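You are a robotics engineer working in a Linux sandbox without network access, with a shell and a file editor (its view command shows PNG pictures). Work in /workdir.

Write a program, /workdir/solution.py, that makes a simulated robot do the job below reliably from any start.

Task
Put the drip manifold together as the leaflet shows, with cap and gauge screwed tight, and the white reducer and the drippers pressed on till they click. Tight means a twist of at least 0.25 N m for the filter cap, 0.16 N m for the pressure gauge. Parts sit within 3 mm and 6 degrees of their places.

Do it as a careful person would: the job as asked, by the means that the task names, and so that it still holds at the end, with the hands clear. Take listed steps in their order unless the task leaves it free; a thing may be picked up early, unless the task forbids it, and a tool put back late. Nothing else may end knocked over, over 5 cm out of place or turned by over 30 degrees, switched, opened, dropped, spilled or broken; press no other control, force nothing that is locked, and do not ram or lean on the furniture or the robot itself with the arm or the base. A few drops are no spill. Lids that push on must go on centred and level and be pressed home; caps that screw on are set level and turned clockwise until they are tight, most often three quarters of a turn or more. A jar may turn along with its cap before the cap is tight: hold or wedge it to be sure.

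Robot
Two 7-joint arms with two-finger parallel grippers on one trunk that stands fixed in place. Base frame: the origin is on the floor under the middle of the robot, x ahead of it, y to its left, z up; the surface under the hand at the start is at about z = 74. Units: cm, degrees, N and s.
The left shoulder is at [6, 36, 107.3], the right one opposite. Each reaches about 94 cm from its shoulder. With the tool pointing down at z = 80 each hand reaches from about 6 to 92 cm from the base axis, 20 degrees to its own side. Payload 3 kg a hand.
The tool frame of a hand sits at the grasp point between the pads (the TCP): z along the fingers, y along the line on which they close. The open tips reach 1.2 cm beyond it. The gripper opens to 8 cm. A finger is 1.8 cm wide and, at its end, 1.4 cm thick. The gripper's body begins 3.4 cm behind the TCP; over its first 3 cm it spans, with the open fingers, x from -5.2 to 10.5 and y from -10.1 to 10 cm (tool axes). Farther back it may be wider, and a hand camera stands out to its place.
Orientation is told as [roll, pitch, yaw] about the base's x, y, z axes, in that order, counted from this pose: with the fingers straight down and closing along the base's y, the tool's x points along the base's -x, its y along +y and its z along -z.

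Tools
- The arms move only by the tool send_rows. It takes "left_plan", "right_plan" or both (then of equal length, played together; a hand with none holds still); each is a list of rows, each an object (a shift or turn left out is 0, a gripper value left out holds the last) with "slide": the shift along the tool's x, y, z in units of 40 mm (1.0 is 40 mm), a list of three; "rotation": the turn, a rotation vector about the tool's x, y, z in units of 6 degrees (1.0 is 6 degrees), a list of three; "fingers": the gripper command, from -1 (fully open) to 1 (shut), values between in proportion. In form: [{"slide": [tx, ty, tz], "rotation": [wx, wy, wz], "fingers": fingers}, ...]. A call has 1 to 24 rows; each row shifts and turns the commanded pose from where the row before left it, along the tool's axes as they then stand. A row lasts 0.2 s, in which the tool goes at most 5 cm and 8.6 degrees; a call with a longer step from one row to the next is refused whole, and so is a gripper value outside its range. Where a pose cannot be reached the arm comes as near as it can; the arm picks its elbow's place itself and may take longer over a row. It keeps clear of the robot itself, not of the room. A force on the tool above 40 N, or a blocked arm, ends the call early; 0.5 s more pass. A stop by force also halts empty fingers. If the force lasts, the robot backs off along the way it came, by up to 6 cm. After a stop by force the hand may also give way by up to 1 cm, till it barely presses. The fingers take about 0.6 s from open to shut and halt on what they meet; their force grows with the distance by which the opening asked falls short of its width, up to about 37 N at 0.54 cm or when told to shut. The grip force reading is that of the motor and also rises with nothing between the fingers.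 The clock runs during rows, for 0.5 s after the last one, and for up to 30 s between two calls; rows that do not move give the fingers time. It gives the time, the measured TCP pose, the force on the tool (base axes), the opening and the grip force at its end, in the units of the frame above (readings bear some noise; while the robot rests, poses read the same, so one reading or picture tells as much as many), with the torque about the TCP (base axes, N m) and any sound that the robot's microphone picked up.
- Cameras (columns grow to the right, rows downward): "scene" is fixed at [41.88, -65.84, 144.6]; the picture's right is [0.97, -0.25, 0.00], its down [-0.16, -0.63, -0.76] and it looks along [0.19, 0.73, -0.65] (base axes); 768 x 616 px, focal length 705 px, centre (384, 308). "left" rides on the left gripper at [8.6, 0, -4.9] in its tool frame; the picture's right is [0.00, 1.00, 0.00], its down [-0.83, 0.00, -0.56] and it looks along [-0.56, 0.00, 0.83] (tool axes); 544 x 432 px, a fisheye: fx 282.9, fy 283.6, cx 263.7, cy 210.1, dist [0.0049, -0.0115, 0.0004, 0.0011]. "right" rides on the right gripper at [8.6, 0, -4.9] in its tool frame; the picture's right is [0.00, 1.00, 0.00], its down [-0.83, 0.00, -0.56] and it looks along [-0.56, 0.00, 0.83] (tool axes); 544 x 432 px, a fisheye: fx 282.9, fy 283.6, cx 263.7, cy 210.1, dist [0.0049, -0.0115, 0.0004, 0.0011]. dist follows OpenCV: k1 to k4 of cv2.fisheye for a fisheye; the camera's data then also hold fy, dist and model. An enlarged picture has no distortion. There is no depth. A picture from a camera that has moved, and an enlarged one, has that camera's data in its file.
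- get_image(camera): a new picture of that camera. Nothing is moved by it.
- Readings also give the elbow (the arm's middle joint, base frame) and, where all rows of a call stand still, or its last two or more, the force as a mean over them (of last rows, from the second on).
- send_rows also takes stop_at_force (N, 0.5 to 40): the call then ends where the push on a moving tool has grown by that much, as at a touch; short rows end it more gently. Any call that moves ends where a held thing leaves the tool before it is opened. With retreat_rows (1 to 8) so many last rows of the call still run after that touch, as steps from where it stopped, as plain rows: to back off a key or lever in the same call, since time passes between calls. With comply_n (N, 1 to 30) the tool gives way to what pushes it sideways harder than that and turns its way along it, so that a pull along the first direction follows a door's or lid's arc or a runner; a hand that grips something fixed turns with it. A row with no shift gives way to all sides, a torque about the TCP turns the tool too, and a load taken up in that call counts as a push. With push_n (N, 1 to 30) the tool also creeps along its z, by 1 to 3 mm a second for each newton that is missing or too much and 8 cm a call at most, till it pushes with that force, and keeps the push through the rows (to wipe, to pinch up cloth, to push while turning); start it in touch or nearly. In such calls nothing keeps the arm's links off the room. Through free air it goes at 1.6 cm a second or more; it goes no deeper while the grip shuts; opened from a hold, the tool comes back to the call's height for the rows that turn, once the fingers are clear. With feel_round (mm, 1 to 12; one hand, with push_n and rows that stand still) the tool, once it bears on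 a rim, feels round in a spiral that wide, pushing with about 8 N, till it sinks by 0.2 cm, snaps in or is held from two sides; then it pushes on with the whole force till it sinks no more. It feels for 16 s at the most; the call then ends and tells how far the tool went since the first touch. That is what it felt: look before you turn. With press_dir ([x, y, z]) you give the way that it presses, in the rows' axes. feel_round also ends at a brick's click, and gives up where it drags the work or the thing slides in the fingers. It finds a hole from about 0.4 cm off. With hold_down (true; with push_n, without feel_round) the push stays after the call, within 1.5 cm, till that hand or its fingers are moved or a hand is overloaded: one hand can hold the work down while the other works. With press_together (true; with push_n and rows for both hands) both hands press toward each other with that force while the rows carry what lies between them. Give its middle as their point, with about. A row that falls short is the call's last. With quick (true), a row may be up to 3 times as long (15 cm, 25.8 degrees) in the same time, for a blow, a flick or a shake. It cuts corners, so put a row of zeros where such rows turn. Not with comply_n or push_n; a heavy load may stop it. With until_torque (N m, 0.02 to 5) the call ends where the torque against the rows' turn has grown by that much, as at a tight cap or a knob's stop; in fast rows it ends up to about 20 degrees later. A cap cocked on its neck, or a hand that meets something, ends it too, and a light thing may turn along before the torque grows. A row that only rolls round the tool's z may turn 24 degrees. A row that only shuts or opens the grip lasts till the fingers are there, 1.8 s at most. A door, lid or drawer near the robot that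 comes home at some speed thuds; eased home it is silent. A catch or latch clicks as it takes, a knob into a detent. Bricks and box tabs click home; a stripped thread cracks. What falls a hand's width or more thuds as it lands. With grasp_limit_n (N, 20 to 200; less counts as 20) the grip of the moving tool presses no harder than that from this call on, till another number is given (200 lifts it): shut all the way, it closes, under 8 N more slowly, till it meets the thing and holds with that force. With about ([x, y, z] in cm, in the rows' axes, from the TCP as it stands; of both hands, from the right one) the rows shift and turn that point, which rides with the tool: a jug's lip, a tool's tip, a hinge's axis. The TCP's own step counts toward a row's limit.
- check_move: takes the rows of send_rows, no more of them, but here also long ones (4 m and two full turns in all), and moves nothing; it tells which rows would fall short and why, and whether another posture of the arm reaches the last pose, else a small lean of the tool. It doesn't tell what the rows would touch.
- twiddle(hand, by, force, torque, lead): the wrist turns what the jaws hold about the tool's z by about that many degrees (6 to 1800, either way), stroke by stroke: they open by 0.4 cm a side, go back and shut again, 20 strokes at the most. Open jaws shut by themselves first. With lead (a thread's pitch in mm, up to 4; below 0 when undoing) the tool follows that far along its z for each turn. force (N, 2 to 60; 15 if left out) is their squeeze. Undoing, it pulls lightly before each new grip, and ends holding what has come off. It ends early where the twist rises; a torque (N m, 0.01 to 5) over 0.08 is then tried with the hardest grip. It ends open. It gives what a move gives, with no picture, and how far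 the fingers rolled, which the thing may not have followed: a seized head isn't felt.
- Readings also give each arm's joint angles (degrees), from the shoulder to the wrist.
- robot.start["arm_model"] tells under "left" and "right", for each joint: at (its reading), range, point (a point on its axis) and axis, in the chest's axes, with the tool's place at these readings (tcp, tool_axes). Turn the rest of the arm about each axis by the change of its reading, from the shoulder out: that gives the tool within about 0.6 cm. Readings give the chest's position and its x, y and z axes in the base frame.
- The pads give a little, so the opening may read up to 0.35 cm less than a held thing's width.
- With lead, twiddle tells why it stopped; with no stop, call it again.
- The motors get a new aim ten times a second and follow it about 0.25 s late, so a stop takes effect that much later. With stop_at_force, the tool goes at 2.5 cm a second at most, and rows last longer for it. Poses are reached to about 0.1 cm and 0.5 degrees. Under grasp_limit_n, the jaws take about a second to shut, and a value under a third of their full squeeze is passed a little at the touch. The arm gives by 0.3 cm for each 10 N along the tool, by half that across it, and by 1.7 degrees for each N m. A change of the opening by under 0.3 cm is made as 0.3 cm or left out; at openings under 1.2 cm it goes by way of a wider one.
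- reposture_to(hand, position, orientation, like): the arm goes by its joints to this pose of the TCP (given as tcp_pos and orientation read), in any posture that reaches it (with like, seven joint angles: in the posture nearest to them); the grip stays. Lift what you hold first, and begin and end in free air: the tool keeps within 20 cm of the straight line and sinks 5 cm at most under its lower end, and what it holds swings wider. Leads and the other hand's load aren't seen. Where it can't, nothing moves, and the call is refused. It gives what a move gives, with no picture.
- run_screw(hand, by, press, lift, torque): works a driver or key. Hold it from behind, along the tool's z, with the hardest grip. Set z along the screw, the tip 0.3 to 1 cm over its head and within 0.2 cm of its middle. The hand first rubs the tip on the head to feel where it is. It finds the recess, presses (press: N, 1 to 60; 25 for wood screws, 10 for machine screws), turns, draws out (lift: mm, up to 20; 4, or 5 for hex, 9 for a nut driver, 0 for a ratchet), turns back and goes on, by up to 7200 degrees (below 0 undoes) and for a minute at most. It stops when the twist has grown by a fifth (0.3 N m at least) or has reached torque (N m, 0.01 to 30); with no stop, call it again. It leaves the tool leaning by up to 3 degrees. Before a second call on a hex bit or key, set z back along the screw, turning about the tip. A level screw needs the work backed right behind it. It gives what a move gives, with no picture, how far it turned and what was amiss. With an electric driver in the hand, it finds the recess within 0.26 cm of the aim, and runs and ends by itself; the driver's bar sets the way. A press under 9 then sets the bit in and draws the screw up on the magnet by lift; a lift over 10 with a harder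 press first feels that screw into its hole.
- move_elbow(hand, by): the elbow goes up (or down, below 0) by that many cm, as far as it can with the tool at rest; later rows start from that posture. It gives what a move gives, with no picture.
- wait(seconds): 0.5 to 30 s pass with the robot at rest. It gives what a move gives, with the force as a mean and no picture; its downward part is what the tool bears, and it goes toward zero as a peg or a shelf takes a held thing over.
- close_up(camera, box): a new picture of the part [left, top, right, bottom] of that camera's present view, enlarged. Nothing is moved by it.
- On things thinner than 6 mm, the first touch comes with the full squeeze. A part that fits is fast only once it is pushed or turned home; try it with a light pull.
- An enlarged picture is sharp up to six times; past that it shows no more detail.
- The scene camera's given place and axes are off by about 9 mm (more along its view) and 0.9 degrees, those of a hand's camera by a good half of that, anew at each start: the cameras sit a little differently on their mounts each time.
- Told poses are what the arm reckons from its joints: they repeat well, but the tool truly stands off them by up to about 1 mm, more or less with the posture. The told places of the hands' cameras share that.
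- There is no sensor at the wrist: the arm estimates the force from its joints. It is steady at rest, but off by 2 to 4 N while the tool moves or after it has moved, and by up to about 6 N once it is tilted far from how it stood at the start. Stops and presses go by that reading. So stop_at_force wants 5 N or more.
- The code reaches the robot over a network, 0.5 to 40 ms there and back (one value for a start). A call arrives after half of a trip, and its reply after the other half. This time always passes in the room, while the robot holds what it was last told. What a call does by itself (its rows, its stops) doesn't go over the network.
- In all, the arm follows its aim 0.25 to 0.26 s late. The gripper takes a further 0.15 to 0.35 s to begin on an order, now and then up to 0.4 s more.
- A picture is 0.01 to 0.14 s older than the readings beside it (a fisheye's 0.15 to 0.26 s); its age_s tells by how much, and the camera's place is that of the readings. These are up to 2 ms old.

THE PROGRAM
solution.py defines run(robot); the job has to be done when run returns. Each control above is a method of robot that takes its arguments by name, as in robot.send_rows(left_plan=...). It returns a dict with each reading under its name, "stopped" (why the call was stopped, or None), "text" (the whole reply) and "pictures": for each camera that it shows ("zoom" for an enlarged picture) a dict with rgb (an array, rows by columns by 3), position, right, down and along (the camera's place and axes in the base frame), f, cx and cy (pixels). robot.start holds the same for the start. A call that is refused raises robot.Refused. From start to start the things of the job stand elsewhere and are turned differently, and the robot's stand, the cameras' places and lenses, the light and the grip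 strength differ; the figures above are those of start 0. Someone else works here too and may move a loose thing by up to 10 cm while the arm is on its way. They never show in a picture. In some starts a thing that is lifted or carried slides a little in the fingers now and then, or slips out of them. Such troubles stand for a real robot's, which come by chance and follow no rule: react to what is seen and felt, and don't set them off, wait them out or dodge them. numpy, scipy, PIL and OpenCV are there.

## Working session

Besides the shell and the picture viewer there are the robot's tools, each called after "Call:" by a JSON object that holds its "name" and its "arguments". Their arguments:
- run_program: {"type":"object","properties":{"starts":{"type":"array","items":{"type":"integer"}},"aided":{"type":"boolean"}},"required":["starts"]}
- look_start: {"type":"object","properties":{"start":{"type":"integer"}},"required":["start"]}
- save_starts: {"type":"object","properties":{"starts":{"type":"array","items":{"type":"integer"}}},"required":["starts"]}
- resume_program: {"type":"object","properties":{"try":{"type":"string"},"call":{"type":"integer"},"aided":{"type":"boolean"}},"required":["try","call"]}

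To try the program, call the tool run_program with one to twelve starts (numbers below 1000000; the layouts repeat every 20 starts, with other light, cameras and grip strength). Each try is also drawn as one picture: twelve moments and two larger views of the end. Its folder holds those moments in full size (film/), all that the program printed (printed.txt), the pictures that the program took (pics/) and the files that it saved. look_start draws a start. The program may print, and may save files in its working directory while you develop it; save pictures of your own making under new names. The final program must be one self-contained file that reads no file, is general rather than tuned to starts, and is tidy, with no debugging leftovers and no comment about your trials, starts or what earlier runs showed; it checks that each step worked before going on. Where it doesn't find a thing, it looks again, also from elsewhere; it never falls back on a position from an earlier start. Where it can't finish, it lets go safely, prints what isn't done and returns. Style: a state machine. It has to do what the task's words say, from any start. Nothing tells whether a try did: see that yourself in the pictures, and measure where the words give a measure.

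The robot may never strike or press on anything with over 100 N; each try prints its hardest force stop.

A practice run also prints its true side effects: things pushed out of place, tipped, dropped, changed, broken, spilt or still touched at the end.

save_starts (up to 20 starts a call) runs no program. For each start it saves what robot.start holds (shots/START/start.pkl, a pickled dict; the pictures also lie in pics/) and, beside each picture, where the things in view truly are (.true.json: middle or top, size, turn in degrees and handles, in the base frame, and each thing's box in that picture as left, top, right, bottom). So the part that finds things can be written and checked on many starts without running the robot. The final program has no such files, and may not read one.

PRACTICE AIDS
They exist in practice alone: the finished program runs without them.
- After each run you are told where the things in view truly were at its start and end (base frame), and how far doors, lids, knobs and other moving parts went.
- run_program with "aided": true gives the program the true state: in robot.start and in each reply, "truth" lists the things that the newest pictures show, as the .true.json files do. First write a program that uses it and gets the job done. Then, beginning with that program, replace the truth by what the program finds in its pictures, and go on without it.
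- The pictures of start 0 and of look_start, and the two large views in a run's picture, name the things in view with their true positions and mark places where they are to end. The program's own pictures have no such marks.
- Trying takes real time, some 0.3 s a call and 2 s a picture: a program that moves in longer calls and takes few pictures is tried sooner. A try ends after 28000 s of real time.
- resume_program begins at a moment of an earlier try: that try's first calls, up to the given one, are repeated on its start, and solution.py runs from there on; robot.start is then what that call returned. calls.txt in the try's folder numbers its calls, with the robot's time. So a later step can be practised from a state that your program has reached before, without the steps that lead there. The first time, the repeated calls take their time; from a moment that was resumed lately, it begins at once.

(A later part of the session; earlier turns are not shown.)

```bash
cd /workdir && cat src/10_geom.py src/20_view.py
```

```text
"""Puts the drip manifold together as its leaflet shows.

Each part is found by fitting its outline to the hand cameras' pictures. A part that stands is carried
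straight to its place; one that lies is picked up crosswise and passed to the other hand, which takes it
along its axis. Job, at the end of the file, is the state machine. Units: cm, degrees, N.
"""
import copy
import enum
import functools
import itertools
import math
from collections import Counter, namedtuple

import cv2
import numpy as np
from scipy.optimize import differential_evolution, least_squares
from scipy.spatial.transform import Rotation

# ---------------------------------------------------------------- frames and solids

EX, EY, EZ = np.eye(3)
FINGERS_DOWN = np.diag([-1.0, 1.0, -1.0])


def unit(v):
    return np.asarray(v, float) / np.linalg.norm(v)


def spin(vector):
    """The rotation for a rotation vector in degrees."""
    return cv2.Rodrigues(np.radians(np.asarray(vector, float)))[0]


def turn(axis, degrees):
    return spin(unit(axis) * degrees)


def heading(v):
    return math.degrees(math.atan2(v[1], v[0]))


def wrap(degrees):
    return (degrees + 180) % 360 - 180


def angle_between(a, b):
    return math.degrees(math.atan2(np.linalg.norm(np.cross(a, b)), np.dot(a, b)))


def swing(a, b):
    """The shortest rotation that takes direction a to direction b."""
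    axis = np.cross(a, b)
    if np.linalg.norm(axis) < 1e-9:
        return np.eye(3) if np.dot(a, b) > 0 else turn(np.cross(a, [0.3, 0.5, 0.8]), 180)
    return turn(axis, angle_between(a, b))


def aim(yaw=0.0, tilt=0.0, lean=0.0):
    """Tool axes, counted from fingers down; a positive tilt raises the hand's camera."""
    return turn(EZ, yaw) @ FINGERS_DOWN @ turn(EY, tilt) @ turn(EX, lean)


class Frame:
    """A place p and axes R (as columns)."""

    def __init__(self, p=(0, 0, 0), R=None):
        self.p = np.array(p, float)
        self.R = np.eye(3) if R is None else np.array(R, float)

    def __call__(self, points):
        return np.asarray(points, float) @ self.R.T + self.p

    def __matmul__(self, other):
        return Frame(self(other.p), self.R @ other.R)

    def local(self, points):
        return (np.asarray(points, float) - self.p) @ self.R

    def inverse(self):
        return Frame(-self.p @ self.R, self.R.T)

    def moved(self, shift):
        return Frame(self.p + shift, self.R)

    def slid(self, shift):
        return Frame(self(shift), self.R)

    @property
    def axis(self):
        return self.R[:, 2]


def tool_yaw(pose):
    """The yaw of a tool, with its lean taken out."""
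    return heading(-(swing(pose.axis, -EZ) @ pose.R)[:, 0])


def flat_frame(x, y, z, yaw):
    return Frame((x, y, z), turn(EZ, yaw))


def ring_points(radius, z, at=(0, 0), count=48):
    a = np.arange(count) * 2 * math.pi / count
    return np.c_[at[0] + radius * np.cos(a), at[1] + radius * np.sin(a), np.full(count, float(z))]


def lathe(profile, at=(0, 0)):
    """Points of a convex round solid, from (radius, z) pairs."""
    return np.vstack([ring_points(r, z, at) for r, z in profile])


def corners(low, high):
    return np.array([[x, y, z] for x in (low[0], high[0]) for y in (low[1], high[1])
                     for z in (low[2], high[2])], float)


class Box:
    def __init__(self, frame, low, high):
        low, high = np.array(low, float), np.array(high, float)
        self.frame, self.half = frame.slid((low + high) / 2), abs(high - low) / 2
        extent = abs(self.frame.R) @ self.half
        self.low, self.high = (self.frame.p - extent).tolist(), (self.frame.p + extent).tolist()

    def distance(self, points):
        d = abs(self.frame.local(points)) - self.half
        return np.linalg.norm(np.maximum(d, 0), axis=-1) + np.minimum(d.max(-1), 0)

    def hides(self, eye, points):
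        """Which of the points lie behind the box as seen from the eye."""
        start = self.frame.local(eye)
        way = self.frame.local(points) - start
        way[abs(way) < 1e-9] = 1e-9
        a, b = (-self.half - start) / way, (self.half - start) / way
        enter, leave = np.minimum(a, b).max(-1), np.maximum(a, b).min(-1)
        return (enter < leave) & (enter > 0) & (enter < 1)


class Cylinder(Box):
    def __init__(self, frame, radius, bottom, top):
        super().__init__(frame, (-radius, -radius, bottom), (radius, radius, top))

    def distance(self, points):
        q = self.frame.local(points)
        r, z = np.hypot(q[..., 0], q[..., 1]) - self.half[0], abs(q[..., 2]) - self.half[2]
        return np.hypot(np.maximum(r, 0), np.maximum(z, 0)) + np.minimum(np.maximum(r, z), 0)


def room(points, solids, ample=3.0):
    """How far the points stay from the solids, if that is less than ample."""
    points = np.atleast_2d(points)
    low, high = points.min(0).tolist(), points.max(0).tolist()
    bounds = [max(max(a - d, c - b) for a, b, c, d in zip(low, high, solid.low, solid.high)) for solid in solids]
    for i in np.argsort(bounds):
        if bounds[i] > max(ample, 0):
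            break
        near = points[points[:, 2] < solids[i].high[2] + max(ample, 0)]
        ample = min(ample, float(solids[i].distance(near).min(initial=ample)))
    return ample


def in_sight(eye, points, solids):
    """Which of the points no solid hides from the eye."""
    seen = np.ones(len(points), bool)
    for solid in solids:
        seen &= ~solid.hides(eye, points)
    return seen


# ---------------------------------------------------------------- pictures and model fitting

class View:
    """A picture, its camera, and the solids that may hide things in it."""

    def __init__(self, picture, hand=None, screens=()):
        if hand:
            self.hand, self.tool, self.camera = hand, hand.pose, hand.pose @ hand.mount
        else:
            self.hand, self.tool = None, None
            self.camera = Frame(picture["position"], np.c_[picture["right"], picture["down"], picture["along"]])
        self.rgb = picture["rgb"] * np.array(hand.gain if hand else (1, 1, 1), np.float32)
        self.f = np.array([picture["f"], picture.get("fy", picture["f"])])
        self.middle = np.array([picture["cx"], picture["cy"]]) - 0.5
        self.lens = picture["dist"] if picture.get("model") == "fisheye" else None
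        self.size = np.array(picture["rgb"].shape[1::-1])
        self.screens = list(screens)
        self.maps = {}

    def screened(self, screens):
        """The same picture with other screens, and with the camera's seat as it is known by now."""
        twin = copy.copy(self)
        twin.screens = list(screens)
        if self.hand:
            twin.camera = self.tool @ self.hand.mount
        return twin

    def bend(self, a):
        k, s = self.lens, a * a
        return a * (1 + s * (k[0] + s * (k[1] + s * (k[2] + s * k[3]))))

    def pixels(self, q):
        """Pixels of points given in the camera's axes."""
        if self.lens is None:
            return q[..., :2] / np.maximum(q[..., 2:], 1e-3) * self.f + self.middle
        r = np.linalg.norm(q[..., :2], axis=-1, keepdims=True) + 1e-12
        return q[..., :2] / r * self.bend(np.arctan2(r, q[..., 2:])) * self.f + self.middle

    def project(self, points):
        return self.pixels(self.camera.local(points))

    def rays(self, pixels):
        q = (np.asarray(pixels, float) - self.middle) / self.f
        if self.lens is None:
            return np.concatenate([q, np.ones_like(q[..., :1])], -1) @ self.camera.R.T
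        r = np.linalg.norm(q, axis=-1, keepdims=True) + 1e-12
        a = r
        for _ in range(3):
            a = a + r - self.bend(a)
        return np.concatenate([q / r * np.sin(a), np.cos(a)], -1) @ self.camera.R.T

    def on_level(self, pixels, z):
        rays = self.rays(pixels)
        return self.camera.p + rays * (z - self.camera.p[2]) / np.minimum(rays[..., 2:], -1e-3)

    def shows(self, points, margin=3):
        points = np.atleast_2d(points)
        q = self.camera.local(points)
        uv = self.pixels(q)
        seen = (uv > margin).all(-1) & (uv < self.size - 1 - margin).all(-1)
        seen &= q[..., 2] > 0.55 * np.linalg.norm(q, axis=-1)
        return seen & in_sight(self.camera.p, points, self.screens)

    def map(self, colour):
        """How much each pixel has of a colour; over 1 where it clearly has it."""
        if colour not in self.maps:
            r, g, b = cv2.split(cv2.GaussianBlur(self.rgb, (0, 0), 0.7))
            self.maps[colour] = COLOURS[colour](r, g, b, (r + g + b) / 3 + 25).astype(np.float32)
        return self.maps[colour]

    def sample(self, colour, pixels):
        uv = np.asarray(pixels, np.float32).reshape(-1, pixels.shape[-2], 2)
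        values = cv2.remap(self.map(colour), uv, None, cv2.INTER_LINEAR, borderMode=cv2.BORDER_REPLICATE)
        return values.reshape(pixels.shape[:-1] + values.shape[2:])


COLOURS = {
    "red": lambda r, g, b, s: (r - 1.5 * g + 0.5 * b) / s / 0.42,
    "green": lambda r, g, b, s: (g - np.maximum(r, b)) / s / 0.24,
    "yellow": lambda r, g, b, s: (np.minimum(r, 1.25 * g) - b - np.maximum(r - 1.6 * g, 0)) / s / 0.62,
    "blue": lambda r, g, b, s: (b - 0.5 * r - 0.5 * g) / s / 0.27,
    "white": lambda r, g, b, s: (np.minimum(r, b) - 100) / 55,
    "light": lambda r, g, b, s: (s - 75) / 40,
    "dark": lambda r, g, b, s: (110 - s) / 22,
    "warm": lambda r, g, b, s: (r - 0.5 * g - 0.5 * b) / s / 0.1,
    "any": lambda r, g, b, s: 1.5 * np.log(cv2.merge([r, g, b]) + 25),
}

Piece = namedtuple("Piece", "points colour")
Fit = namedtuple("Fit", "x support count error")


class Shape:
    """Convex pieces; their joint outline is what a picture shows. A piece of no colour only hides."""

    def __init__(self, pieces):
        self.pieces = pieces
        self.points = np.vstack([piece.points for piece in pieces])
        self.starts = np.cumsum([0] + [len(piece.points) for piece in pieces])

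    def hulls(self, uv):
        return [a + cv2.convexHull(uv[a:b].astype(np.float32), returnPoints=False)[:, 0]
                for a, b in zip(self.starts, self.starts[1:])]

    def outline(self, uv, spacing):
        """For each piece: its colour, samples of its free outline as blends of two points, their normals."""
        hulls = self.hulls(uv)
        sides = [uv[np.roll(h, -1)] - uv[h] for h in hulls]
        lengths = [np.linalg.norm(s, axis=1) + 1e-9 for s in sides]
        normals = [np.c_[s[:, 1], -s[:, 0]] / n[:, None] for s, n in zip(sides, lengths)]
        for i, (piece, hull) in enumerate(zip(self.pieces, hulls)):
            if piece.colour is None or len(hull) < 3:
                continue
            run = np.r_[0, np.cumsum(lengths[i])]
            at = np.linspace(0, run[-1], int(np.clip(run[-1] / spacing, 12, 90)), endpoint=False)
            side = np.searchsorted(run, at, side="right") - 1
            a, b, t = hull[side], np.roll(hull, -1)[side], ((at - run[side]) / lengths[i][side])[:, None]
            spot = uv[a] * (1 - t) + uv[b] * t + 1.5 * normals[i][side]
            free = np.ones(len(at), bool)
            for j, other in enumerate(hulls):
                if j != i and len(other) > 2:
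                    free &= (spot @ normals[j].T - (uv[other] * normals[j]).sum(1)).max(1) > 0.5
            yield piece.colour, a[free], b[free], t[free], normals[i][side][free]


def find_edges(view, colour, spots, normals, reach):
    """Along each normal: how far off the colour ends, and how sharply."""
    steps = np.arange(-reach - 2, reach + 2.1, 0.5)
    lines = spots[:, None] + steps[None, :, None] * normals[:, None]
    across = normals[:, None, ::-1] * [1, -1]
    values = sum(view.sample(colour, lines + k * across) for k in (-1.0, 0.0, 1.0)) / 3
    drop, steps = values[:, :-6] - values[:, 6:], steps[3:-3]
    if colour == "any":
        drop = np.minimum(np.linalg.norm(drop, axis=-1), 0.5 + 0.2 * np.linalg.norm(drop, axis=-1))
    best = np.clip(np.argmax(drop * (1 - 0.5 * (steps / steps[-1]) ** 2), axis=1), 1, len(steps) - 2)
    before, peak, after = (drop[np.arange(len(best)), best + k] for k in (-1, 0, 1))
    bias = np.clip((after - before) / np.maximum(4 * peak - 2 * before - 2 * after, 1e-6), -1, 1)
    return steps[best] + 0.5 * bias, peak


def fit(shape, place, x, spread, views, reaches):
    """Move the shape's outline onto the edges in the views.

    place(x, view) gives the shape's points in the camera's axes; spread tells how far each of x may be
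    off; reaches tells, round by round, how far (cm) edges are looked for.
    """
    x = first = np.array(x, float)
    spread = np.array(spread, float)
    support, count, error = 0.0, 0, 9.0
    for reach in reaches:
        marks, count = [], 0
        for view in views:
            q = place(x, view)
            scale = view.f[0] / np.linalg.norm(q.mean(0))
            uv, found = view.pixels(q), []
            for colour, a, b, t, normals in shape.outline(uv, max(3.0, 0.1 * scale)):
                spots = q[a] * (1 - t) + q[b] * t
                seen = view.shows(view.camera(spots)) if len(a) else np.zeros(0, bool)
                if seen.any():
                    a, b, t, normals, spots = a[seen], b[seen], t[seen], normals[seen], view.pixels(spots[seen])
                    off, sharp = find_edges(view, colour, spots, normals, max(2.5, round(reach * scale)))
                    weight = np.clip((sharp - 0.1) / 0.25, 0, 1)
                    found.append((a, b, t, normals, (spots * normals).sum(1) + off, weight))
                    count += len(a)
            if found:
                marks.append((view, max(0.7, reach * scale / 6), *map(np.concatenate, zip(*found))))
        if count < 8:
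            return Fit(x, 0.0, count, 9.0)

        def misses(x):
            out = []
            for view, _, a, b, t, normals, edge, _ in marks:
                q = place(x, view)
                out.append((view.pixels(q[a] * (1 - t) + q[b] * t) * normals).sum(1) - edge)
            return np.concatenate(out)

        weights = np.concatenate([m[-1] for m in marks])
        slack = np.concatenate([np.full(len(m[-1]), m[1]) for m in marks])
        here = misses(x)
        slope = np.stack([(misses(x + d) - here) / 1e-3 for d in 1e-3 * np.eye(len(x))], 1)
        step = np.zeros(len(x))
        for soft in (3, 2, 1, 1, 1, 1):
            w = weights / (1 + ((here + slope @ step) / (soft * slack)) ** 2) / slack ** 2 / 4
            normal = slope.T @ (slope * w[:, None]) + np.diag(spread ** -2.0)
            step = -np.linalg.solve(normal, slope.T @ (w * here) + (x - first) / spread ** 2)
        x = x + step
        left = abs(here + slope @ step)
        good = (weights > 0.3) & (left < 2.2 * slack)
        support, error = good.mean(), float(np.sqrt(np.mean(left[good] ** 2))) if good.any() else 9.0
    return Fit(x, support, count, error)
```

```bash
cd /workdir && cat src/30_rig.py
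```

```text
# ---------------------------------------------------------------- the robot

TABLE = 74.0
TABLE_COLOUR = np.array([108.0, 123.0, 114.0])
FINGERTIP = 1.2
EMPTY = 0.25
ARM_SPAN = 71.9
WRIST = (0, 0, -20.7)
CAMERA = Frame((8.6, 0, -4.86), turn(EY, -34.2) @ turn(EZ, 90))
HAND_BODY = [((-2.2, -10.3, -6.5), (2.2, 10.3, -3.4)), ((-3.1, -10.3, -11.3), (3.1, 10.3, -6.5)),
             ((-5.3, -1.8, -8.4), (-2.2, 1.8, -4.3)), ((7.4, -1.4, -8.8), (11.2, 1.4, -5.1)),
             ((3.1, -0.7, -10.5), (7.4, 0.7, -7.0)), ((-4.8, -9.5, -16.0), (4.8, 9.5, -11.3)),
             ((-5.5, -5.5, -26.0), (5.5, 5.5, -16.0))]
FINGER = [((-0.6, 0.0, 0.9), (0.6, 1.45, FINGERTIP)), ((-0.9, 0.0, -0.65), (0.9, 1.45, 0.9)),
          ((-1.0, 0.7, -1.7), (1.0, 2.1, -0.65)), ((-1.05, 1.2, -3.4), (1.05, 2.65, -1.7))]


def finger_spans(width):
    return [((low[0], side * (width / 2 + low[1]), low[2]), (high[0], side * (width / 2 + high[1]), high[2]))
            for side in (1, -1) for low, high in FINGER]


def skin(spans, pitch):
    """Points all over the faces of boxes."""
    points = []
    for low, high in spans:
        ticks = [np.linspace(a, b, math.ceil(abs(b - a) / pitch) + 1) for a, b in zip(low, high)]
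        grid = np.stack(np.meshgrid(*ticks, indexing="ij"), -1).reshape(-1, 3)
        points.append(grid[(np.isclose(grid, low) | np.isclose(grid, high)).any(1)])
    return np.vstack(points)


BODY_SKIN = np.vstack([skin(HAND_BODY[:1] + HAND_BODY[2:4], 0.9), skin(HAND_BODY[1:2] + HAND_BODY[4:], 2.0)])


@functools.lru_cache(maxsize=None)
def finger_skin(width):
    return skin(finger_spans(width), 0.45)


def hand_solids(pose, width, pad=0.0):
    return [Box(pose, np.minimum(a, b) - pad, np.maximum(a, b) + pad) for a, b in finger_spans(width) + HAND_BODY]


def hand_room(pose, width, solids, load=(), ample=3.0):
    """How far a hand, and the points of its load, stay from the solids; its body wants 0.3 cm more."""
    fingers, body = pose(finger_skin(round(width, 1))), pose(BODY_SKIN)
    if fingers[:, 2].min() < TABLE + 0.04:
        return -1.0
    gap = room(fingers, solids, min(ample, body[:, 2].min() - TABLE - 0.3))
    gap = room(pose(load), solids, gap) if len(load) else gap
    return room(body, solids, gap + 0.3) - 0.3


def gap_between(a, b):
    return np.linalg.norm(a.p - b.p), math.degrees(Rotation.from_matrix(a.R.T @ b.R).magnitude())


def blend(a, b, t):
    return Frame(a.p + t * (b.p - a.p), a.R @ spin(t * Rotation.from_matrix(a.R.T @ b.R).as_rotvec(degrees=True)))


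def facing(target, yaw, tilt, distance):
    """The tool pose whose camera looks at the target."""
    axes = aim(yaw, tilt)
    return Frame(target - axes @ CAMERA((0, 0, distance)), axes)


def row_for(step, width=None):
    rotation = Rotation.from_matrix(step.R).as_rotvec(degrees=True)
    row = {"slide": np.round(step.p / 4, 5).tolist(), "rotation": np.round(rotation / 6, 5).tolist()}
    return row if width is None else dict(row, fingers=float(np.clip(1 - width / 4, -1, 1)))


class Trouble(Exception):
    """A step did not go as planned."""


class Hand:
    """One arm: where it is (pose), where it was told to be (order), and what it holds (load, at held)."""

    def __init__(self, name, side):
        self.name, self.side, self.other = name, side, None
        self.shoulder = np.array([6.0, 36.0 * side, 107.3])
        self.park = Frame((63, 50 * side, 98), aim())
        self.mount, self.gain, self.manifold = CAMERA, np.ones(3), None
        self.pose = self.order = Frame()
        self.width, self.force, self.moment, self.joints = 8.0, np.zeros(3), np.zeros(3), np.zeros(7)
        self.load, self.held, self.mishaps = None, None, []

    def bearing(self, point):
        return heading(point - self.shoulder)

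    def twist(self, pose):
        """The tool's turn about its own z, counted from the middle of what the wrist allows."""
        forearm = unit(pose(WRIST) - self.shoulder) - 0.35 * EZ
        return wrap(heading(-forearm @ pose.R) + 45 * self.side)

    def yaw(self, pose):
        """The tool's yaw, counted on past a half turn as the wrist winds."""
        rough = self.twist(pose) + self.bearing(pose.p) - 45 * self.side
        return rough + wrap(tool_yaw(pose) - rough)

    def slack(self, pose):
        """By how many cm the arm could stretch farther at this pose."""
        way = pose(WRIST) - self.shoulder
        along = way @ pose.axis
        return ARM_SPAN - math.hypot(along, math.sqrt(max(way @ way - along ** 2, 0)) - 8.8)

    def overreach(self, pose, slack=0.8):
        """How far the pose lies outside of what the arm can do, on its own side of the other arm."""
        spare = self.slack(pose)
        return max(0, slack - spare, spare - 47, (abs(self.twist(pose)) - 146) / 10, -24 - self.side * pose.p[1])

    def reaches(self, pose, slack=0.8):
        return not self.overreach(pose, slack)

    def strain(self, pose):
        """A cost for poses near the arm's limits, and near those at which something went wrong."""
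        gaps = [gap_between(pose, other) for other in self.mishaps if np.linalg.norm(pose.p - other.p) < 5]
        return (0.7 * max(0, 4 - self.slack(pose)) + 0.1 * max(0, abs(self.twist(pose)) - 115)
                + sum(8 * max(0, 1 - shift / 5) * max(0, 1 - degrees / 40) for shift, degrees in gaps))

    def solids(self, pad=0.0):
        return hand_solids(self.pose, self.width, pad)

    def load_skin(self):
        return self.held(self.load.kind.skin) if self.load else ()

    def path(self, start, goal, step=4.5, sweep=7.5):
        """Poses from start to goal, easing in and out; the wrist turns the way that it is free to."""
        leans = [Rotation.from_matrix(swing(-EZ, f.axis)).as_rotvec(degrees=True) for f in (start, goal)]
        yaws = [self.yaw(f) for f in (start, goal)]
        degrees = math.hypot(np.linalg.norm(leans[1] - leans[0]), yaws[1] - yaws[0])
        count = max(np.linalg.norm(goal.p - start.p) / step, degrees / sweep)
        speeds = np.ones(max(1, math.ceil(count)))
        if count > 1.5:
            speeds = np.r_[0.3, 0.7, speeds[1:], 0.6, 0.2]
        return [Frame(start.p + t * (goal.p - start.p),
                      spin(leans[0] + t * (leans[1] - leans[0])) @ aim(yaws[0] + t * (yaws[1] - yaws[0])))
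                for t in np.cumsum(speeds) / speeds.sum()]

    def through(self, goals, step=4.5, sweep=7.5):
        poses = [self.order]
        for goal in goals:
            poses += self.path(poses[-1], goal, step, sweep)
        return poses[1:]


class Rig:
    """The two arms and their cameras."""

    def __init__(self, robot):
        self.robot = robot
        self.left, self.right = Hand("left", 1), Hand("right", -1)
        self.hands = (self.left, self.right)
        self.left.other, self.right.other = self.right, self.left
        self.sounds = ""
        self.read(robot.start)
        for hand in self.hands:
            hand.order = hand.pose

    def read(self, reply):
        for hand in self.hands:
            axes = Rotation.from_euler("xyz", reply[hand.name + "_orientation"], degrees=True).as_matrix()
            hand.pose = Frame(reply[hand.name + "_tcp_pos"], axes @ FINGERS_DOWN)
            hand.width = reply[hand.name + "_grip_width"]
            hand.force = np.array(reply[hand.name + "_force"])
            hand.moment = np.array(reply[hand.name + "_moment"])
            hand.joints = np.array(reply[hand.name + "_joint angles"])
        self.sounds += str(reply.get("heard") or "")
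        return reply.get("stopped")

    def send(self, paths, free=True, width=None, **options):
        """Lead one hand or both through poses, and the fingers to a width; gives why they were stopped, or None.

        In free air the readings correct what is known of the order; in touch the arm gives, and they don't.
        """
        length, stopped = max(map(len, paths.values())), None
        for first in range(0, length, 24):
            plans = {}
            for hand, poses in paths.items():
                rows = plans[hand.name + "_plan"] = []
                for i in range(first, min(first + 24, length)):
                    pose = poses[min(i, len(poses) - 1)]
                    rows.append(row_for(hand.order.inverse() @ pose, width))
                    hand.order = pose
            stopped = self.read(self.robot.send_rows(**plans, **options))
            if stopped or free and any(gap_between(hand.order, hand.pose)[0] > 1.0 for hand in paths):
                break
        for hand in paths:
            shift, degrees = gap_between(hand.order, hand.pose)
            if stopped or free:
                hand.order = blend(hand.order, hand.pose, 1.0 if stopped or shift > 0.15 or degrees > 0.8 else 0.5)
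        return stopped

    def move(self, hand, *goals, step=4.5, width=None):
        """Go through free air, and make sure that the hand got there with its load."""
        for _ in range(2):
            stopped = self.send({hand: hand.through(goals, step) + [goals[-1]] * 2}, width=width)
            shift, degrees = gap_between(hand.pose, goals[-1])
            log('move', hand, stopped or '', 'OFF %.2f %.1f' % (shift, degrees) if shift > 0.15 or degrees > 0.8 else '')  #DEV
            self.check_load(hand)
            if shift < 0.3 and degrees < 2:
                return
            if shift > 2 or degrees > 10:
                break
            goals = goals[-1:]
        hand.mishaps.append(goals[-1])
        raise Trouble(stopped or "the %s arm fell short" % hand.name)

    def feel(self, hand, goal, force=6, step=0.45):
        """Go to the goal, or to a touch that a second try confirms; gives how far the hand stayed short."""
        short = math.inf
        for _ in range(4):
            before = short
            stopped = self.send({hand: hand.through([goal], step) + [goal]}, free=False, stop_at_force=force)
            short = gap_between(hand.pose, goal)[0]
            log('feel', hand, 'short %.2f' % short, (stopped or '')[:70])  #DEV
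            self.check_load(hand)
            if not stopped or short < 0.12 or before - short < 0.08:
                break
        return short

    def check_load(self, hand):
        if hand.load and hand.width < EMPTY:
            raise Trouble("the %s slipped out of the fingers" % hand.load.kind.name)

    def grip(self, hand, width, **options):
        self.read(self.robot.send_rows(**{hand.name + "_plan": [row_for(Frame(), width)]}, **options))
        log('grip %.1f' % width, hand)  #DEV

    def shut(self, hand, force=20):
        self.grip(hand, 0, grasp_limit_n=force)

    def release(self, hand, width):
        """Take the strain off the arm, and open."""
        self.send({hand: [hand.pose]}, free=False)
        hand.load = None
        self.grip(hand, width)
        hand.order = hand.pose

    def untwist(self, hand):
        """Bring the shoulder's joints, which can wind up against each other, back to the middle."""
        if max(abs(hand.joints[[0, 2, 4]])) > 60 or hand.joints[1] < 0:
            try:
                self.read(self.robot.reposture_to(hand=hand.name, position=hand.park.p.tolist(), orientation=[0, 0, 0],
                                                  like=[-14, 14, 0, 109, 0, 57, -14]))
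                log('untwist', hand)  #DEV
            except self.robot.Refused as refusal:
                print("the arm stays as it is:", refusal)
            hand.order = hand.pose

    def wait(self, seconds):
        self.read(self.robot.wait(seconds=seconds))

    def view(self, hand, picture, screens=()):
        own = hand.solids(0.08)[:2 * len(FINGER)]
        return View(picture, hand, [*own, *hand.other.solids(0.1), *screens])

    def look(self, hand, screens=()):
        return self.view(hand, self.robot.get_image(camera=hand.name)["pictures"][hand.name], screens)

    def zoom(self, hand, points, screens=()):
        """An enlarged picture that holds the points."""
        lens = View(self.robot.start["pictures"][hand.name], hand)
        uv = lens.project(points)
        low, high = np.clip(uv.min(0) - 4, 0, lens.size - 30), np.clip(uv.max(0) + 4, 30, lens.size)
        reply = self.robot.close_up(camera=hand.name, box=[*map(float, low), *map(float, high)])
        return self.view(hand, reply["pictures"]["zoom"], screens)
```

```bash
cd /workdir && cat src/40_manifold.py src/50_things.py
```

```text
# ---------------------------------------------------------------- the manifold and the cameras' mounts

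SOCKET_TOP = 5.9
SOCKETS = np.array([(x, y, SOCKET_TOP) for x in (2.2, -2.2) for y in (4.2, 0.0, -4.2)])
STUD_Y, HOUSING_Y, NIPPLE_Y = 9.6, 15.8, 21.8
SOCKET_RIM = Shape([Piece(ring_points(1.0, 0), "light")])
PADS = Shape([Piece(np.vstack([corners((-0.92, 4 * side, -0.495), (0.92, 4.875 * side, 0.865)),
                               corners((-0.585, 4 * side, -0.495), (0.585, 4.875 * side, FINGERTIP))]), "dark")
              for side in (1, -1)])


def level_grid(middle, half, pitch, z):
    xs, ys = (m + np.arange(-round(h / pitch), round(h / pitch) + 1) * pitch for m, h in zip(middle, half))
    return np.stack(np.meshgrid(xs, ys, [z], indexing="ij"), -1)[:, :, 0]


def match_sockets(view, middle, half, yaws, pitch):
    """Where the six light rings show best: (likeness, frame)."""
    grid = level_grid(middle, np.add(half, 6.5), pitch, TABLE + SOCKET_TOP)
    picture = np.clip(view.sample("light", view.project(grid)), -0.5, 3)
    picture[~view.shows(grid.reshape(-1, 3), 0).reshape(picture.shape)] = 1
    patch, best = level_grid((0, 0), (6.5, 6.5), pitch, SOCKET_TOP), (0.0, None)
    for yaw in yaws:
        gap = np.linalg.norm(patch[:, :, None] - SOCKETS @ turn(EZ, yaw).T, axis=-1).min(-1)
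        inside = (abs(patch @ turn(EZ, yaw))[..., :2] < (3.5, 5.5)).all(-1)
        pattern = cv2.GaussianBlur(((gap > 0.5) & (gap < 1.0)).astype(np.float32), (0, 0), 0.15 / pitch)
        likeness = cv2.matchTemplate(picture, pattern, cv2.TM_CCOEFF_NORMED, mask=inside.astype(np.float32))
        likeness[~(abs(likeness) < 1)] = 0
        spot = np.array(np.unravel_index(likeness.argmax(), likeness.shape)) + len(patch) // 2
        if likeness.max() > best[0]:
            best = (float(likeness.max()), flat_frame(*grid[tuple(spot)][:2], TABLE, yaw))
    return best


def yaw_of(frame):
    return heading(frame.R[:, 0])


def socket_marks(view, manifold):
    """The pixels of the sockets' middles in a close view, as (view, socket, pixel)."""
    _, frame = match_sockets(view, manifold.p[:2], (2.5, 2.5), yaw_of(manifold) + np.arange(-3, 4, 1.5), 0.07)
    marks = []
    for socket in SOCKETS if frame else ():
        found = fit(SOCKET_RIM, lambda x, v: v.camera.local(SOCKET_RIM.points * x[2] + frame(socket) + (*x[:2], 0)),
                    (0, 0, 1), (0.3, 0.3, 0.1), [view], (0.3, 0.2, 0.1, 0.06))
        if found.support > 0.75 and found.count > 20 and abs(found.x[2] - 1) < 0.09:
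            marks.append((view, socket, view.project(frame(socket) + (*found.x[:2], 0))))
    return marks


def pad_marks(views, mount):
    """The pixels of the open pads' middles in wide views, as (view, place on the tool, pixel)."""
    def seat(x):
        return mount.inverse() @ Frame(x[:3], turn(CAMERA.axis, x[3]))

    views = [view.screened([]) for view in views]
    found = fit(PADS, lambda x, v: seat(x)(PADS.points), np.zeros(4), (0.3, 0.3, 0.3, 1), views,
                (0.4, 0.3, 0.2, 0.15, 0.1, 0.06))
    if found.support < 0.6:
        return []
    return [(views[0], spot, views[0].pixels(seat(found.x)(spot))) for spot in ((0, 4.4, 0.3), (0, -4.4, 0.3))]


def solve_mount(sockets, pads, manifold):
    """The camera's true seat on the hand and the manifold's frame, with the misfit in cm."""
    views = list({id(view): view for view, _, _ in sockets}.values())
    first = np.r_[np.zeros(6), manifold.p[:2], TABLE, yaw_of(manifold), np.zeros(3 * len(views))]
    spread = np.r_[0.6, 0.6, 0.6, 0.6, 0.6, 0.6, 5, 5, 0.06, 10, np.full(3 * len(views), 0.05)]

    def misses(x):
        mount, frame = CAMERA @ Frame(x[:3], spin(x[3:6])), flat_frame(*x[6:10])
        cameras = [(view.tool @ mount).moved(shift) for view, shift in zip(views, x[10:].reshape(-1, 3))]
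        gaps = [(view.pixels(cameras[views.index(view)].local(frame(spot))) - pixel) / view.f * 25
                for view, spot, pixel in sockets]
        gaps += [(view.pixels(mount.local(spot)) - pixel) / view.f * 10 for view, spot, pixel in pads]
        return np.r_[np.ravel(gaps) / 0.01, (x - first) / spread]

    result = least_squares(misses, first)
    x = result.x
    return CAMERA @ Frame(x[:3], spin(x[3:6])), flat_frame(*x[6:10]), 0.01 * np.std(result.fun[:-len(first)])


def colour_gain(view):
    """Gains that give the table its usual colour."""
    grid = level_grid((55, view.camera.p[1]), (18, 25), 1.0, TABLE).reshape(-1, 3)
    u, v = view.project(grid[view.shows(grid)]).astype(int).T
    return np.clip(TABLE_COLOUR / np.median(view.rgb[v, u], axis=0), 0.6, 1.6)


# ---------------------------------------------------------------- the things on the table, and finding them

WORK_AREA = ((64.0, 0.0), (40.0, 64.0))
SURE = 0.67
LEDGES = (0.85, 2.0, 4.3, 5.9)
Rest = namedtuple("Rest", "height rise colour top radius off", defaults=[1.5])
Grips = namedtuple("Grips", "hold handle waist")


class Kind:
    """A round part: its sections as (colour, profile), where it is gripped, and the ways in which it can rest.

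    The grips are places on the axis: hold, to fit it; handle, to pass it on; waist, to move it while it lies.
    A rest tells the height of the middle and how far the axis rises (degrees), and of the patch by which the
    part is spotted the colour, the height, the radius, and how far off the middle it may be. The part may have
    come to one of its tumbles by a fall, or to one of its props, against some edge.
    """

    def __init__(self, name, sections, grips, rests, tumbles=(), props=(), bore=0.0):
        self.name, self.grips, self.bore = name, grips, bore
        self.rests, self.tumbles, self.props = list(rests), list(tumbles), list(props)
        pieces = [Piece(lathe(profile), colour) for colour, profile in sections]
        self.shape = Shape([piece for piece in pieces if piece.colour != "any"])
        self.shaded = Shape([Piece(points, "any" if colour in (None, "white") else colour) for points, colour in pieces])
        self.drums = [(max(r for r, _ in profile), profile[0][1], profile[-1][1]) for _, profile in sections]
        self.cores = {}
        for (colour, _), (radius, low, high) in zip(sections, self.drums):
            for z in (0.8 * low + 0.2 * high, 0.2 * low + 0.8 * high):
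                self.cores.setdefault(colour, []).extend(ring_points(0.55 * radius + 0.45 * bore, z, count=6))
        self.skin = np.vstack([ring_points(radius, z, count=24) for radius, low, high in self.drums
                               for z in np.linspace(low, high, math.ceil((high - low) / 0.45) + 1)])
        self.ends = self.drums[0][1], self.drums[-1][2]

    def solids(self, frame):
        return [Cylinder(frame, *drum) for drum in self.drums]

    def box(self, frame, margin):
        return frame(corners(self.skin.min(0) - margin, self.skin.max(0) + margin))


def dripper_kind(colour):
    profiles = [[(0.31, -1.93), (0.39, -1.78), (0.39, -0.65)], [(1.0, -0.65), (1.0, 0.66), (0.87, 0.78)],
                [(0.25, 0.78), (0.25, 1.44)], [(0.33, 1.44), (0.215, 1.95)]]
    return Kind(colour + " dripper", [(colour, profile) for profile in profiles], Grips(0.68, -1.72, 0.05),
                [Rest(1.0, 0, colour, 1.1, 0.9)], props=[Rest(1.1, rise, colour, 1.2, 0.9) for rise in (22, -22)])


RED, GREEN, YELLOW = map(dripper_kind, ("red", "green", "yellow"))
FILTER = Kind("filter", [("blue", [(1.35, -3.01), (1.35, -2.28)]), (None, [(1.3, -2.28), (1.3, 2.25)]),
                         ("blue", [(1.35, 2.25), (1.35, 3.01)])], Grips(2.7, -1.0, 0.0),
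              [Rest(3.01, 90, "blue", 5.8, 1.1)], [Rest(1.35, 0, "blue", 1.7, 0.6, 3.0)],
              [Rest(1.9, 13, "blue", 2.0, 0.6, 3.0)])
SEAL = Kind("seal", [("red", [(2.475, -0.22), (2.475, 0.22)])], Grips(0.8, None, None),
            [Rest(2.22, 90, "red", 2.3, 2.45), Rest(0.22, 90, "red", 0.3, 2.45)],
            props=[Rest(0.75, 76, "red", 0.8, 2.4), Rest(1.3, 63, "red", 1.3, 2.3)], bore=1.92)
CAP = Kind("cap", [("blue", [(2.5, -1.94), (2.5, 1.44), (2.12, 1.94)])], Grips(0.7, -1.75, 0.0),
           [Rest(1.94, 90, "blue", 3.0, 2.0)], [Rest(1.94, -90, "blue", 3.0, 2.0), Rest(2.5, 0, "blue", 3.0, 1.7)])
GAUGE = Kind("gauge", [("any", [(1.0, -1.6), (1.0, 0.0)]), ("any", [(2.08, 0.0), (2.08, 1.42)]),
                       ("white", [(2.0, 1.46), (1.92, 1.56)])], Grips(1.0, -1.35, 0.7),
             [Rest(1.6, 90, "white", 3.15, 1.6)])
REDUCER = Kind("reducer", [("white", [(1.6, -3.5), (1.6, -1.15)]), ("white", [(1.4, -1.15), (1.4, 1.11), (1.0, 1.51)]),
                           ("yellow", [(0.76, 1.51), (0.76, 3.54)])], Grips(0.6, -2.4, -0.1),
               [Rest(1.45, -2.5, "white", 1.7, 1.3)], [Rest(3.5, 90, "white", 3.0, 1.2)],
               [Rest(1.8, rise, "white", 2.0, 1.3) for rise in (12, -15)])


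def manifold_solids(frame):
    drums = [(x, y, 1.0, SOCKET_TOP) for x, y, _ in SOCKETS]
    drums += [(0, STUD_Y, 1.2, 5.4), (0, STUD_Y, 0.5, 6.3), (0, HOUSING_Y, 2.45, 6.45), (0, HOUSING_Y, 1.8, 8.1),
              (0, NIPPLE_Y, 1.6, 5.0), (0, NIPPLE_Y, 0.75, 6.9)]
    return [Box(frame, (-5, -7.2, 0), (5, 24.8, 1.0)), Box(frame, (-3.8, -6.1, 0), (3.8, 6.1, 4.3)),
            Box(frame, (-1.4, 6, 0), (1.4, NIPPLE_Y, 4.0)),
            *(Cylinder(frame.slid((x, y, 0)), radius, 0, top) for x, y, radius, top in drums)]


class Slab:
    """A box of one colour that stands on the table, told by the face that shows: rack, stand or leaflet."""

    def __init__(self, name, colour, face, half, depth, area):
        self.name, self.colour, self.face, self.area = name, colour, face, area
        self.low, self.high = (-half[0], -half[1], -depth), (*half, 0)
        self.shape = Shape([Piece(face(corners(self.low, self.high)), colour)])
        self.inner, self.outer = (face(self.border(np.add(half, grow))) for grow in (-1.0, 1.2))

    @staticmethod
    def border(half):
        along = np.linspace(-0.85, 0.85, 6)
        return np.array([spot for t in along for side in (1, -1) for spot in ((t, side, 0), (side, t, 0))]) * (*half, 0)

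    def solid(self, frame):
        return Box(frame @ self.face, self.low, self.high)

    def find(self, views, manifold):
        """Its frame, looked for in its area round the manifold, or None."""
        places = manifold(level_grid(*self.area, 1.0, 0).reshape(-1, 3))
        best, guess = 0.1, None
        for yaw in yaw_of(manifold) + np.arange(-16, 17, 4):
            points = places[:, None] + np.vstack([self.inner, self.outer]) @ turn(EZ, yaw).T
            total, weight = 0, 1e-3
            for view in views:
                uv = view.project(points)
                seen = ((uv > 0) & (uv < view.size)).all(-1)
                total, weight = total + seen * np.clip(view.sample(self.colour, uv) - 0.4, 0, 1), weight + seen
            inner, outer = np.split(total / weight, 2, axis=1)
            score = (inner - outer).mean(1)
            if score.max() > best:
                best, guess = score.max(), flat_frame(*places[score.argmax()], yaw)
        return guess and self.refit(guess, views, (2.0, 1.4, 1.0, 0.6, 0.4, 0.3))

    def refit(self, guess, views, reaches):
        def frame(x):
            return guess @ flat_frame(x[0], x[1], 0, x[2])

        return frame(fit(self.shape, lambda x, view: view.camera.local(frame(x)(self.shape.points)), np.zeros(3),
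                         np.array([1, 1, 3]) * reaches[0], views, reaches).x)


RACK = Slab("rack", "warm", Frame((0, 0, 2.0)), (4.5, 7.8), 2.0, ((-4, -24), (12, 12)))
STAND = Slab("seal's stand", "warm", Frame((0, 0, 0.7)), (3.0, 6.2), 0.7, ((-12, 32), (12, 14)))
LEAFLET = Slab("leaflet", "white", Frame((7.5, 0, 13.2), turn(EY, -60)), (15.0, 21.0), 0.3, ((16, 8), (11, 22)))


def layer(views, grid, colour):
    """What most views show of a colour on a level grid: from -1 to 1, and -1 where none sees."""
    stack = []
    for view in views:
        coarse = grid[2::4, 2::4]
        seen = view.shows(coarse.reshape(-1, 3)).reshape(coarse.shape[:2]).astype(np.uint8)
        if seen.any():
            values = np.clip(2 * view.sample(colour, view.project(grid)) - 1.8, -1, 1)
            stack.append(np.where(cv2.resize(seen, grid.shape[1::-1], interpolation=cv2.INTER_NEAREST), values, 9))
    stack = np.sort(stack + [np.full(grid.shape[:2], 9.0)], axis=0)
    count = (stack < 9).sum(0)[None]
    middle = sum(np.take_along_axis(stack, k, 0)[0] for k in (np.maximum(count - 1, 0) // 2, count // 2)) / 2
    return np.where(count[0] > 0, middle, -1).astype(np.float32)


def spots_of(kind, rest, views, area):
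    """Places where the part's colour shows at the height of this rest, the clearest first."""
    pitch = 0.3
    grid = level_grid(*area, pitch, TABLE + rest.top)
    radii = np.linalg.norm(level_grid((0, 0), (rest.radius,) * 2, pitch, 0), axis=-1)
    disc = (radii <= rest.radius) & (radii >= kind.bore)
    score = cv2.filter2D(layer(views, grid, rest.colour), -1, (disc / disc.sum()).astype(np.float32))
    score = cv2.GaussianBlur(score, (0, 0), 0.6)
    peaks = (score >= cv2.dilate(score, np.ones((9, 9)))) & (score > -0.3)
    spots = []
    for spot in grid[peaks][np.argsort(-score[peaks])][:300]:
        if all(np.linalg.norm(spot - other) > 1.2 for other in spots):
            spots.append(spot)
    return spots


def nearest_views(views, point, count):
    showing = [view for view in views if view.shows(point + corners((-1, -1, 0), (1, 1, 1))).sum() >= 3]
    return sorted(showing, key=lambda view: np.linalg.norm(view.camera.p - point) / view.f[0])[:count]


def locate(shape, guess, views, shifts, turns, reaches):
    """Fit a shape, beginning at a guessed frame: (support, frame).

    shifts (three vectors) and turns (two, in degrees) tell which ways and how far the guess may be off.
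    """
    def frame(x):
        return Frame(guess.p + x[:3] @ shifts, spin(x[3:] @ turns) @ guess.R)

    found = fit(shape, lambda x, view: view.camera.local(frame(x)(shape.points)), np.zeros(5), np.ones(5),
                views, reaches)
    return found.support, frame(found.x)


def locate_resting(kind, guess, views, slip, reaches, give=1.0):
    """Fit a part that rests on something; give scales how far its height and its rise may change."""
    level = unit(np.cross(EZ, guess.axis) + 1e-6 * EX)
    sideways, rising, height = (25 * slip, 4 * give, 0.12 * give) if abs(guess.axis[2]) < 0.99 else (0.1, 0.1, 0.03)
    turns = np.array([sideways * np.cross(guess.axis, level), rising * level])
    return locate(kind.shape, guess, views, np.diag([slip, slip, height]), turns, reaches)


def colour_met(kind, frames, views, paint):
    """For each frame, given as places and axes: how well the views show the part's colour there."""
    places, axes = frames
    points = np.stack([places[:, None] + np.array(kind.cores[paint]) @ R.T for R in axes])
    points = points.reshape(-1, len(kind.cores[paint]), 3)
    score = sum(np.clip(view.sample(paint, view.project(points)), 0, 1.3).mean(1) for view in views)
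    return score.reshape(len(axes), len(places)) / len(views)


def resting_guesses(kind, rest, spot, views):
    """The frames near a spot in which the part's colour is best met: either way round if it lies."""
    places = level_grid(spot[:2], (rest.off,) * 2, 0.3, TABLE + rest.height).reshape(-1, 3)
    axes = [turn(EZ, yaw) @ turn(EY, 90 - rest.rise) for yaw in (range(0, 360, 10) if abs(rest.rise) < 90 else [0])]
    score = colour_met(kind, (places, axes), views, rest.colour)
    first = score.max(1).argmax()
    return [Frame(places[score[i] >= score[i].max() - 0.02].mean(0), axes[i])
            for i in {first, (first + len(axes) // 2) % len(axes)}]


def find_parts(kind, fallen, views, fixed, area):
    """What looks like a part of this kind, resting in the area; a fallen one may rest anyhow, and on anything."""
    rests = [(0.0, rest) for rest in kind.rests]
    if fallen:
        rests += [(0.0, rest) for rest in kind.tumbles + kind.props]
        rests += itertools.product(LEDGES, kind.rests[-1:] + kind.tumbles)
    parts = []
    for ledge, rest in rests:
        rest = rest._replace(height=rest.height + ledge, top=rest.top + ledge)
        spots = [spot for spot in spots_of(kind, rest, views, area) if room(spot, fixed) > 0.25
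                 and (not ledge or room((*spot[:2], TABLE + ledge), fixed) < 0.1 + kind.bore)]
        for spot in spots[:4 if ledge else 10]:
            near = nearest_views(views, spot, 4)
            for guess in resting_guesses(kind, rest, spot, near) if near else ():
                support, frame = locate_resting(kind, guess, near, 0.6, (0.6, 0.4, 0.3, 0.2, 0.15))
                if support > SURE and room(frame(kind.skin), fixed) > -0.5:
                    parts.append(Part(kind, frame, support - 0.04 * (rest not in kind.rests)))
    return parts


def find_in_hand(kind, held, view):
    """Where a held part is, in the tool's frame: it may have slid along the pads and turned between them."""
    tool, expected = view.tool, view.tool @ held
    guesses = [expected]
    paint = "yellow" if kind is REDUCER else kind.rests[0].colour
    if paint != "white":
        places = expected.p + level_grid((0, 0), (1.2, 1.2), 0.15, 0).reshape(-1, 3) @ tool.R.T[[0, 2, 1]]
        axes = [turn(tool.R[:, 1], degrees) @ expected.R for degrees in range(-30, 31, 6)]
        score = colour_met(kind, (places, axes), [view], paint)
        for i in {2, 5, 8, score.max(1).argmax()}:
            guesses.append(Frame(places[score[i] >= score[i].max() - 0.02].mean(0), axes[i]))
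    else:
        guesses += [expected.moved(tool.R @ (x, 0, z)) for x in (-0.5, 0, 0.5) for z in (-0.5, 0, 0.5) if x or z]
    shifts = tool.R.T * np.array([[0.4], [0.04], [0.4]])
    turns = np.array([8 * tool.R[:, 1], unit(np.cross(tool.R[:, 1], expected.axis) + 1e-6 * EX)])
    fits = [locate(kind.shaded, guess, [view], shifts, turns, (0.4, 0.3, 0.2, 0.1, 0.06, 0.04)) for guess in guesses]
    log('  in hand fits', [round(s, 2) for s, f in fits])  #DEV
    support, frame = max([(fits[0][0] + 0.03, fits[0][1])] + fits[1:], key=lambda f: f[0])
    return support, tool.inverse() @ frame


def find_on_seat(kind, home, views):
    """Where a part is that should be at home, and may have stuck on the way down: (support, frame)."""
    guesses = [home, home.moved(0.6 * EZ)]
    if kind is SEAL:
        guesses += [home.moved(rise * EZ) for rise in (1.7, 3.6)]
        for yaw, (rise, tilt, shift) in itertools.product(range(0, 360, 45), ((0.9, 22, 0.3), (2.5, 35, 0.4))):
            high = turn(EZ, yaw) @ EX
            guesses.append(Frame(home.p + rise * EZ - shift * high, turn(np.cross(high, EZ), tilt)))
    slip, lean = (0.15, 6) if kind is SEAL else (0.05, 2)
    fits = [locate(kind.shaded, guess, views, np.diag([slip, slip, 0.3]), lean * np.array([EX, EY]),
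                   (0.4, 0.3, 0.2, 0.1, 0.06, 0.04)) for guess in guesses]
    return max([(fits[0][0] + 0.03, fits[0][1])] + fits[1:], key=lambda found: found[0])


class Part:
    """A part at a frame; support tells how well the last pictures bore it out, and is 0 if they didn't show it."""

    def __init__(self, kind, frame, support=0.0):
        self.kind, self.frame, self.support = kind, frame, support

    def solids(self):
        return self.kind.solids(self.frame)

    def overlaps(self, other):
        gap = np.linalg.norm(self.frame.p - other.frame.p)
        return gap < 1.8 or gap < 5 and min(room(self.frame.p, other.solids()), room(other.frame.p, self.solids())) < 0.5


class Bench:
    """What is known to be on the table."""

    def __init__(self, needed):
        self.needed = Counter(needed)
        self.manifold, self.slabs = None, {}
        self.loose, self.fitted = [], []
        self.fallen, self.astray = set(), False

    def fixed(self):
        solids = manifold_solids(self.manifold) + [slab.solid(frame) for slab, frame in self.slabs.items()]
        if LEAFLET in self.slabs:
            solids.append(Box(self.slabs[LEAFLET] @ LEAFLET.face, (-15, -21, -18), (15, 21, 0)))
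        return solids + [solid for part in self.fitted for solid in part.solids()]

    def solids(self, but=None):
        solids = self.fixed() + [solid for part in self.loose if part is not but for solid in part.solids()]
        if STAND in self.slabs:
            post, peg = (self.slabs[STAND].slid((0, y, 0)) for y in (3.2, -4.4))
            solids += [Cylinder(post, 2.2, 0, 2.0), Cylinder(post, 1.85, 0, 2.38), Cylinder(peg, 0.4, 0, 1.7)]
        return solids

    def of_kind(self, kind):
        return [part for part in self.loose if part.kind is kind]

    def find_slabs(self, views):
        views = [view.screened(view.screens + manifold_solids(self.manifold)) for view in views]
        found = {slab: slab.find(views, self.manifold) for slab in (RACK, STAND, LEAFLET)}
        self.slabs.update({slab: frame for slab, frame in found.items() if frame})

    def refit_rack(self, view):
        if RACK in self.slabs and np.linalg.norm(self.slabs[RACK].p - view.camera.p) < 35:
            view = view.screened(view.screens + manifold_solids(self.manifold))
            self.slabs[RACK] = RACK.refit(self.slabs[RACK], [view], (0.3, 0.25, 0.2, 0.15))

    def find_loose(self, views, area=WORK_AREA):
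        """Take the parts that the views show in the area; others stay where they were, unless found elsewhere."""
        fixed = self.fixed()
        views = [view.screened(view.screens + fixed) for view in views]
        missing = self.needed - Counter(part.kind for part in self.fitted)
        claims = [(part.support, part) for kind in missing
                  for part in find_parts(kind, kind in self.fallen, views, fixed, area)]
        for part in self.loose:
            missed = (abs(part.frame.p[:2] - area[0]) < area[1]).all() and nearest_views(views, part.frame.p, 1)
            claims.append((0.0 if missed else 0.8, Part(part.kind, part.frame)))
        self.loose = []
        for _, part in sorted(claims, key=lambda claim: -claim[0]):
            if len(self.of_kind(part.kind)) < missing[part.kind] and not any(map(part.overlaps, self.loose)):
                self.loose.append(part)
                if part.support: log('  found', part.kind.name, '%.2f' % part.support, part.frame.p, part.frame.axis)  #DEV
```

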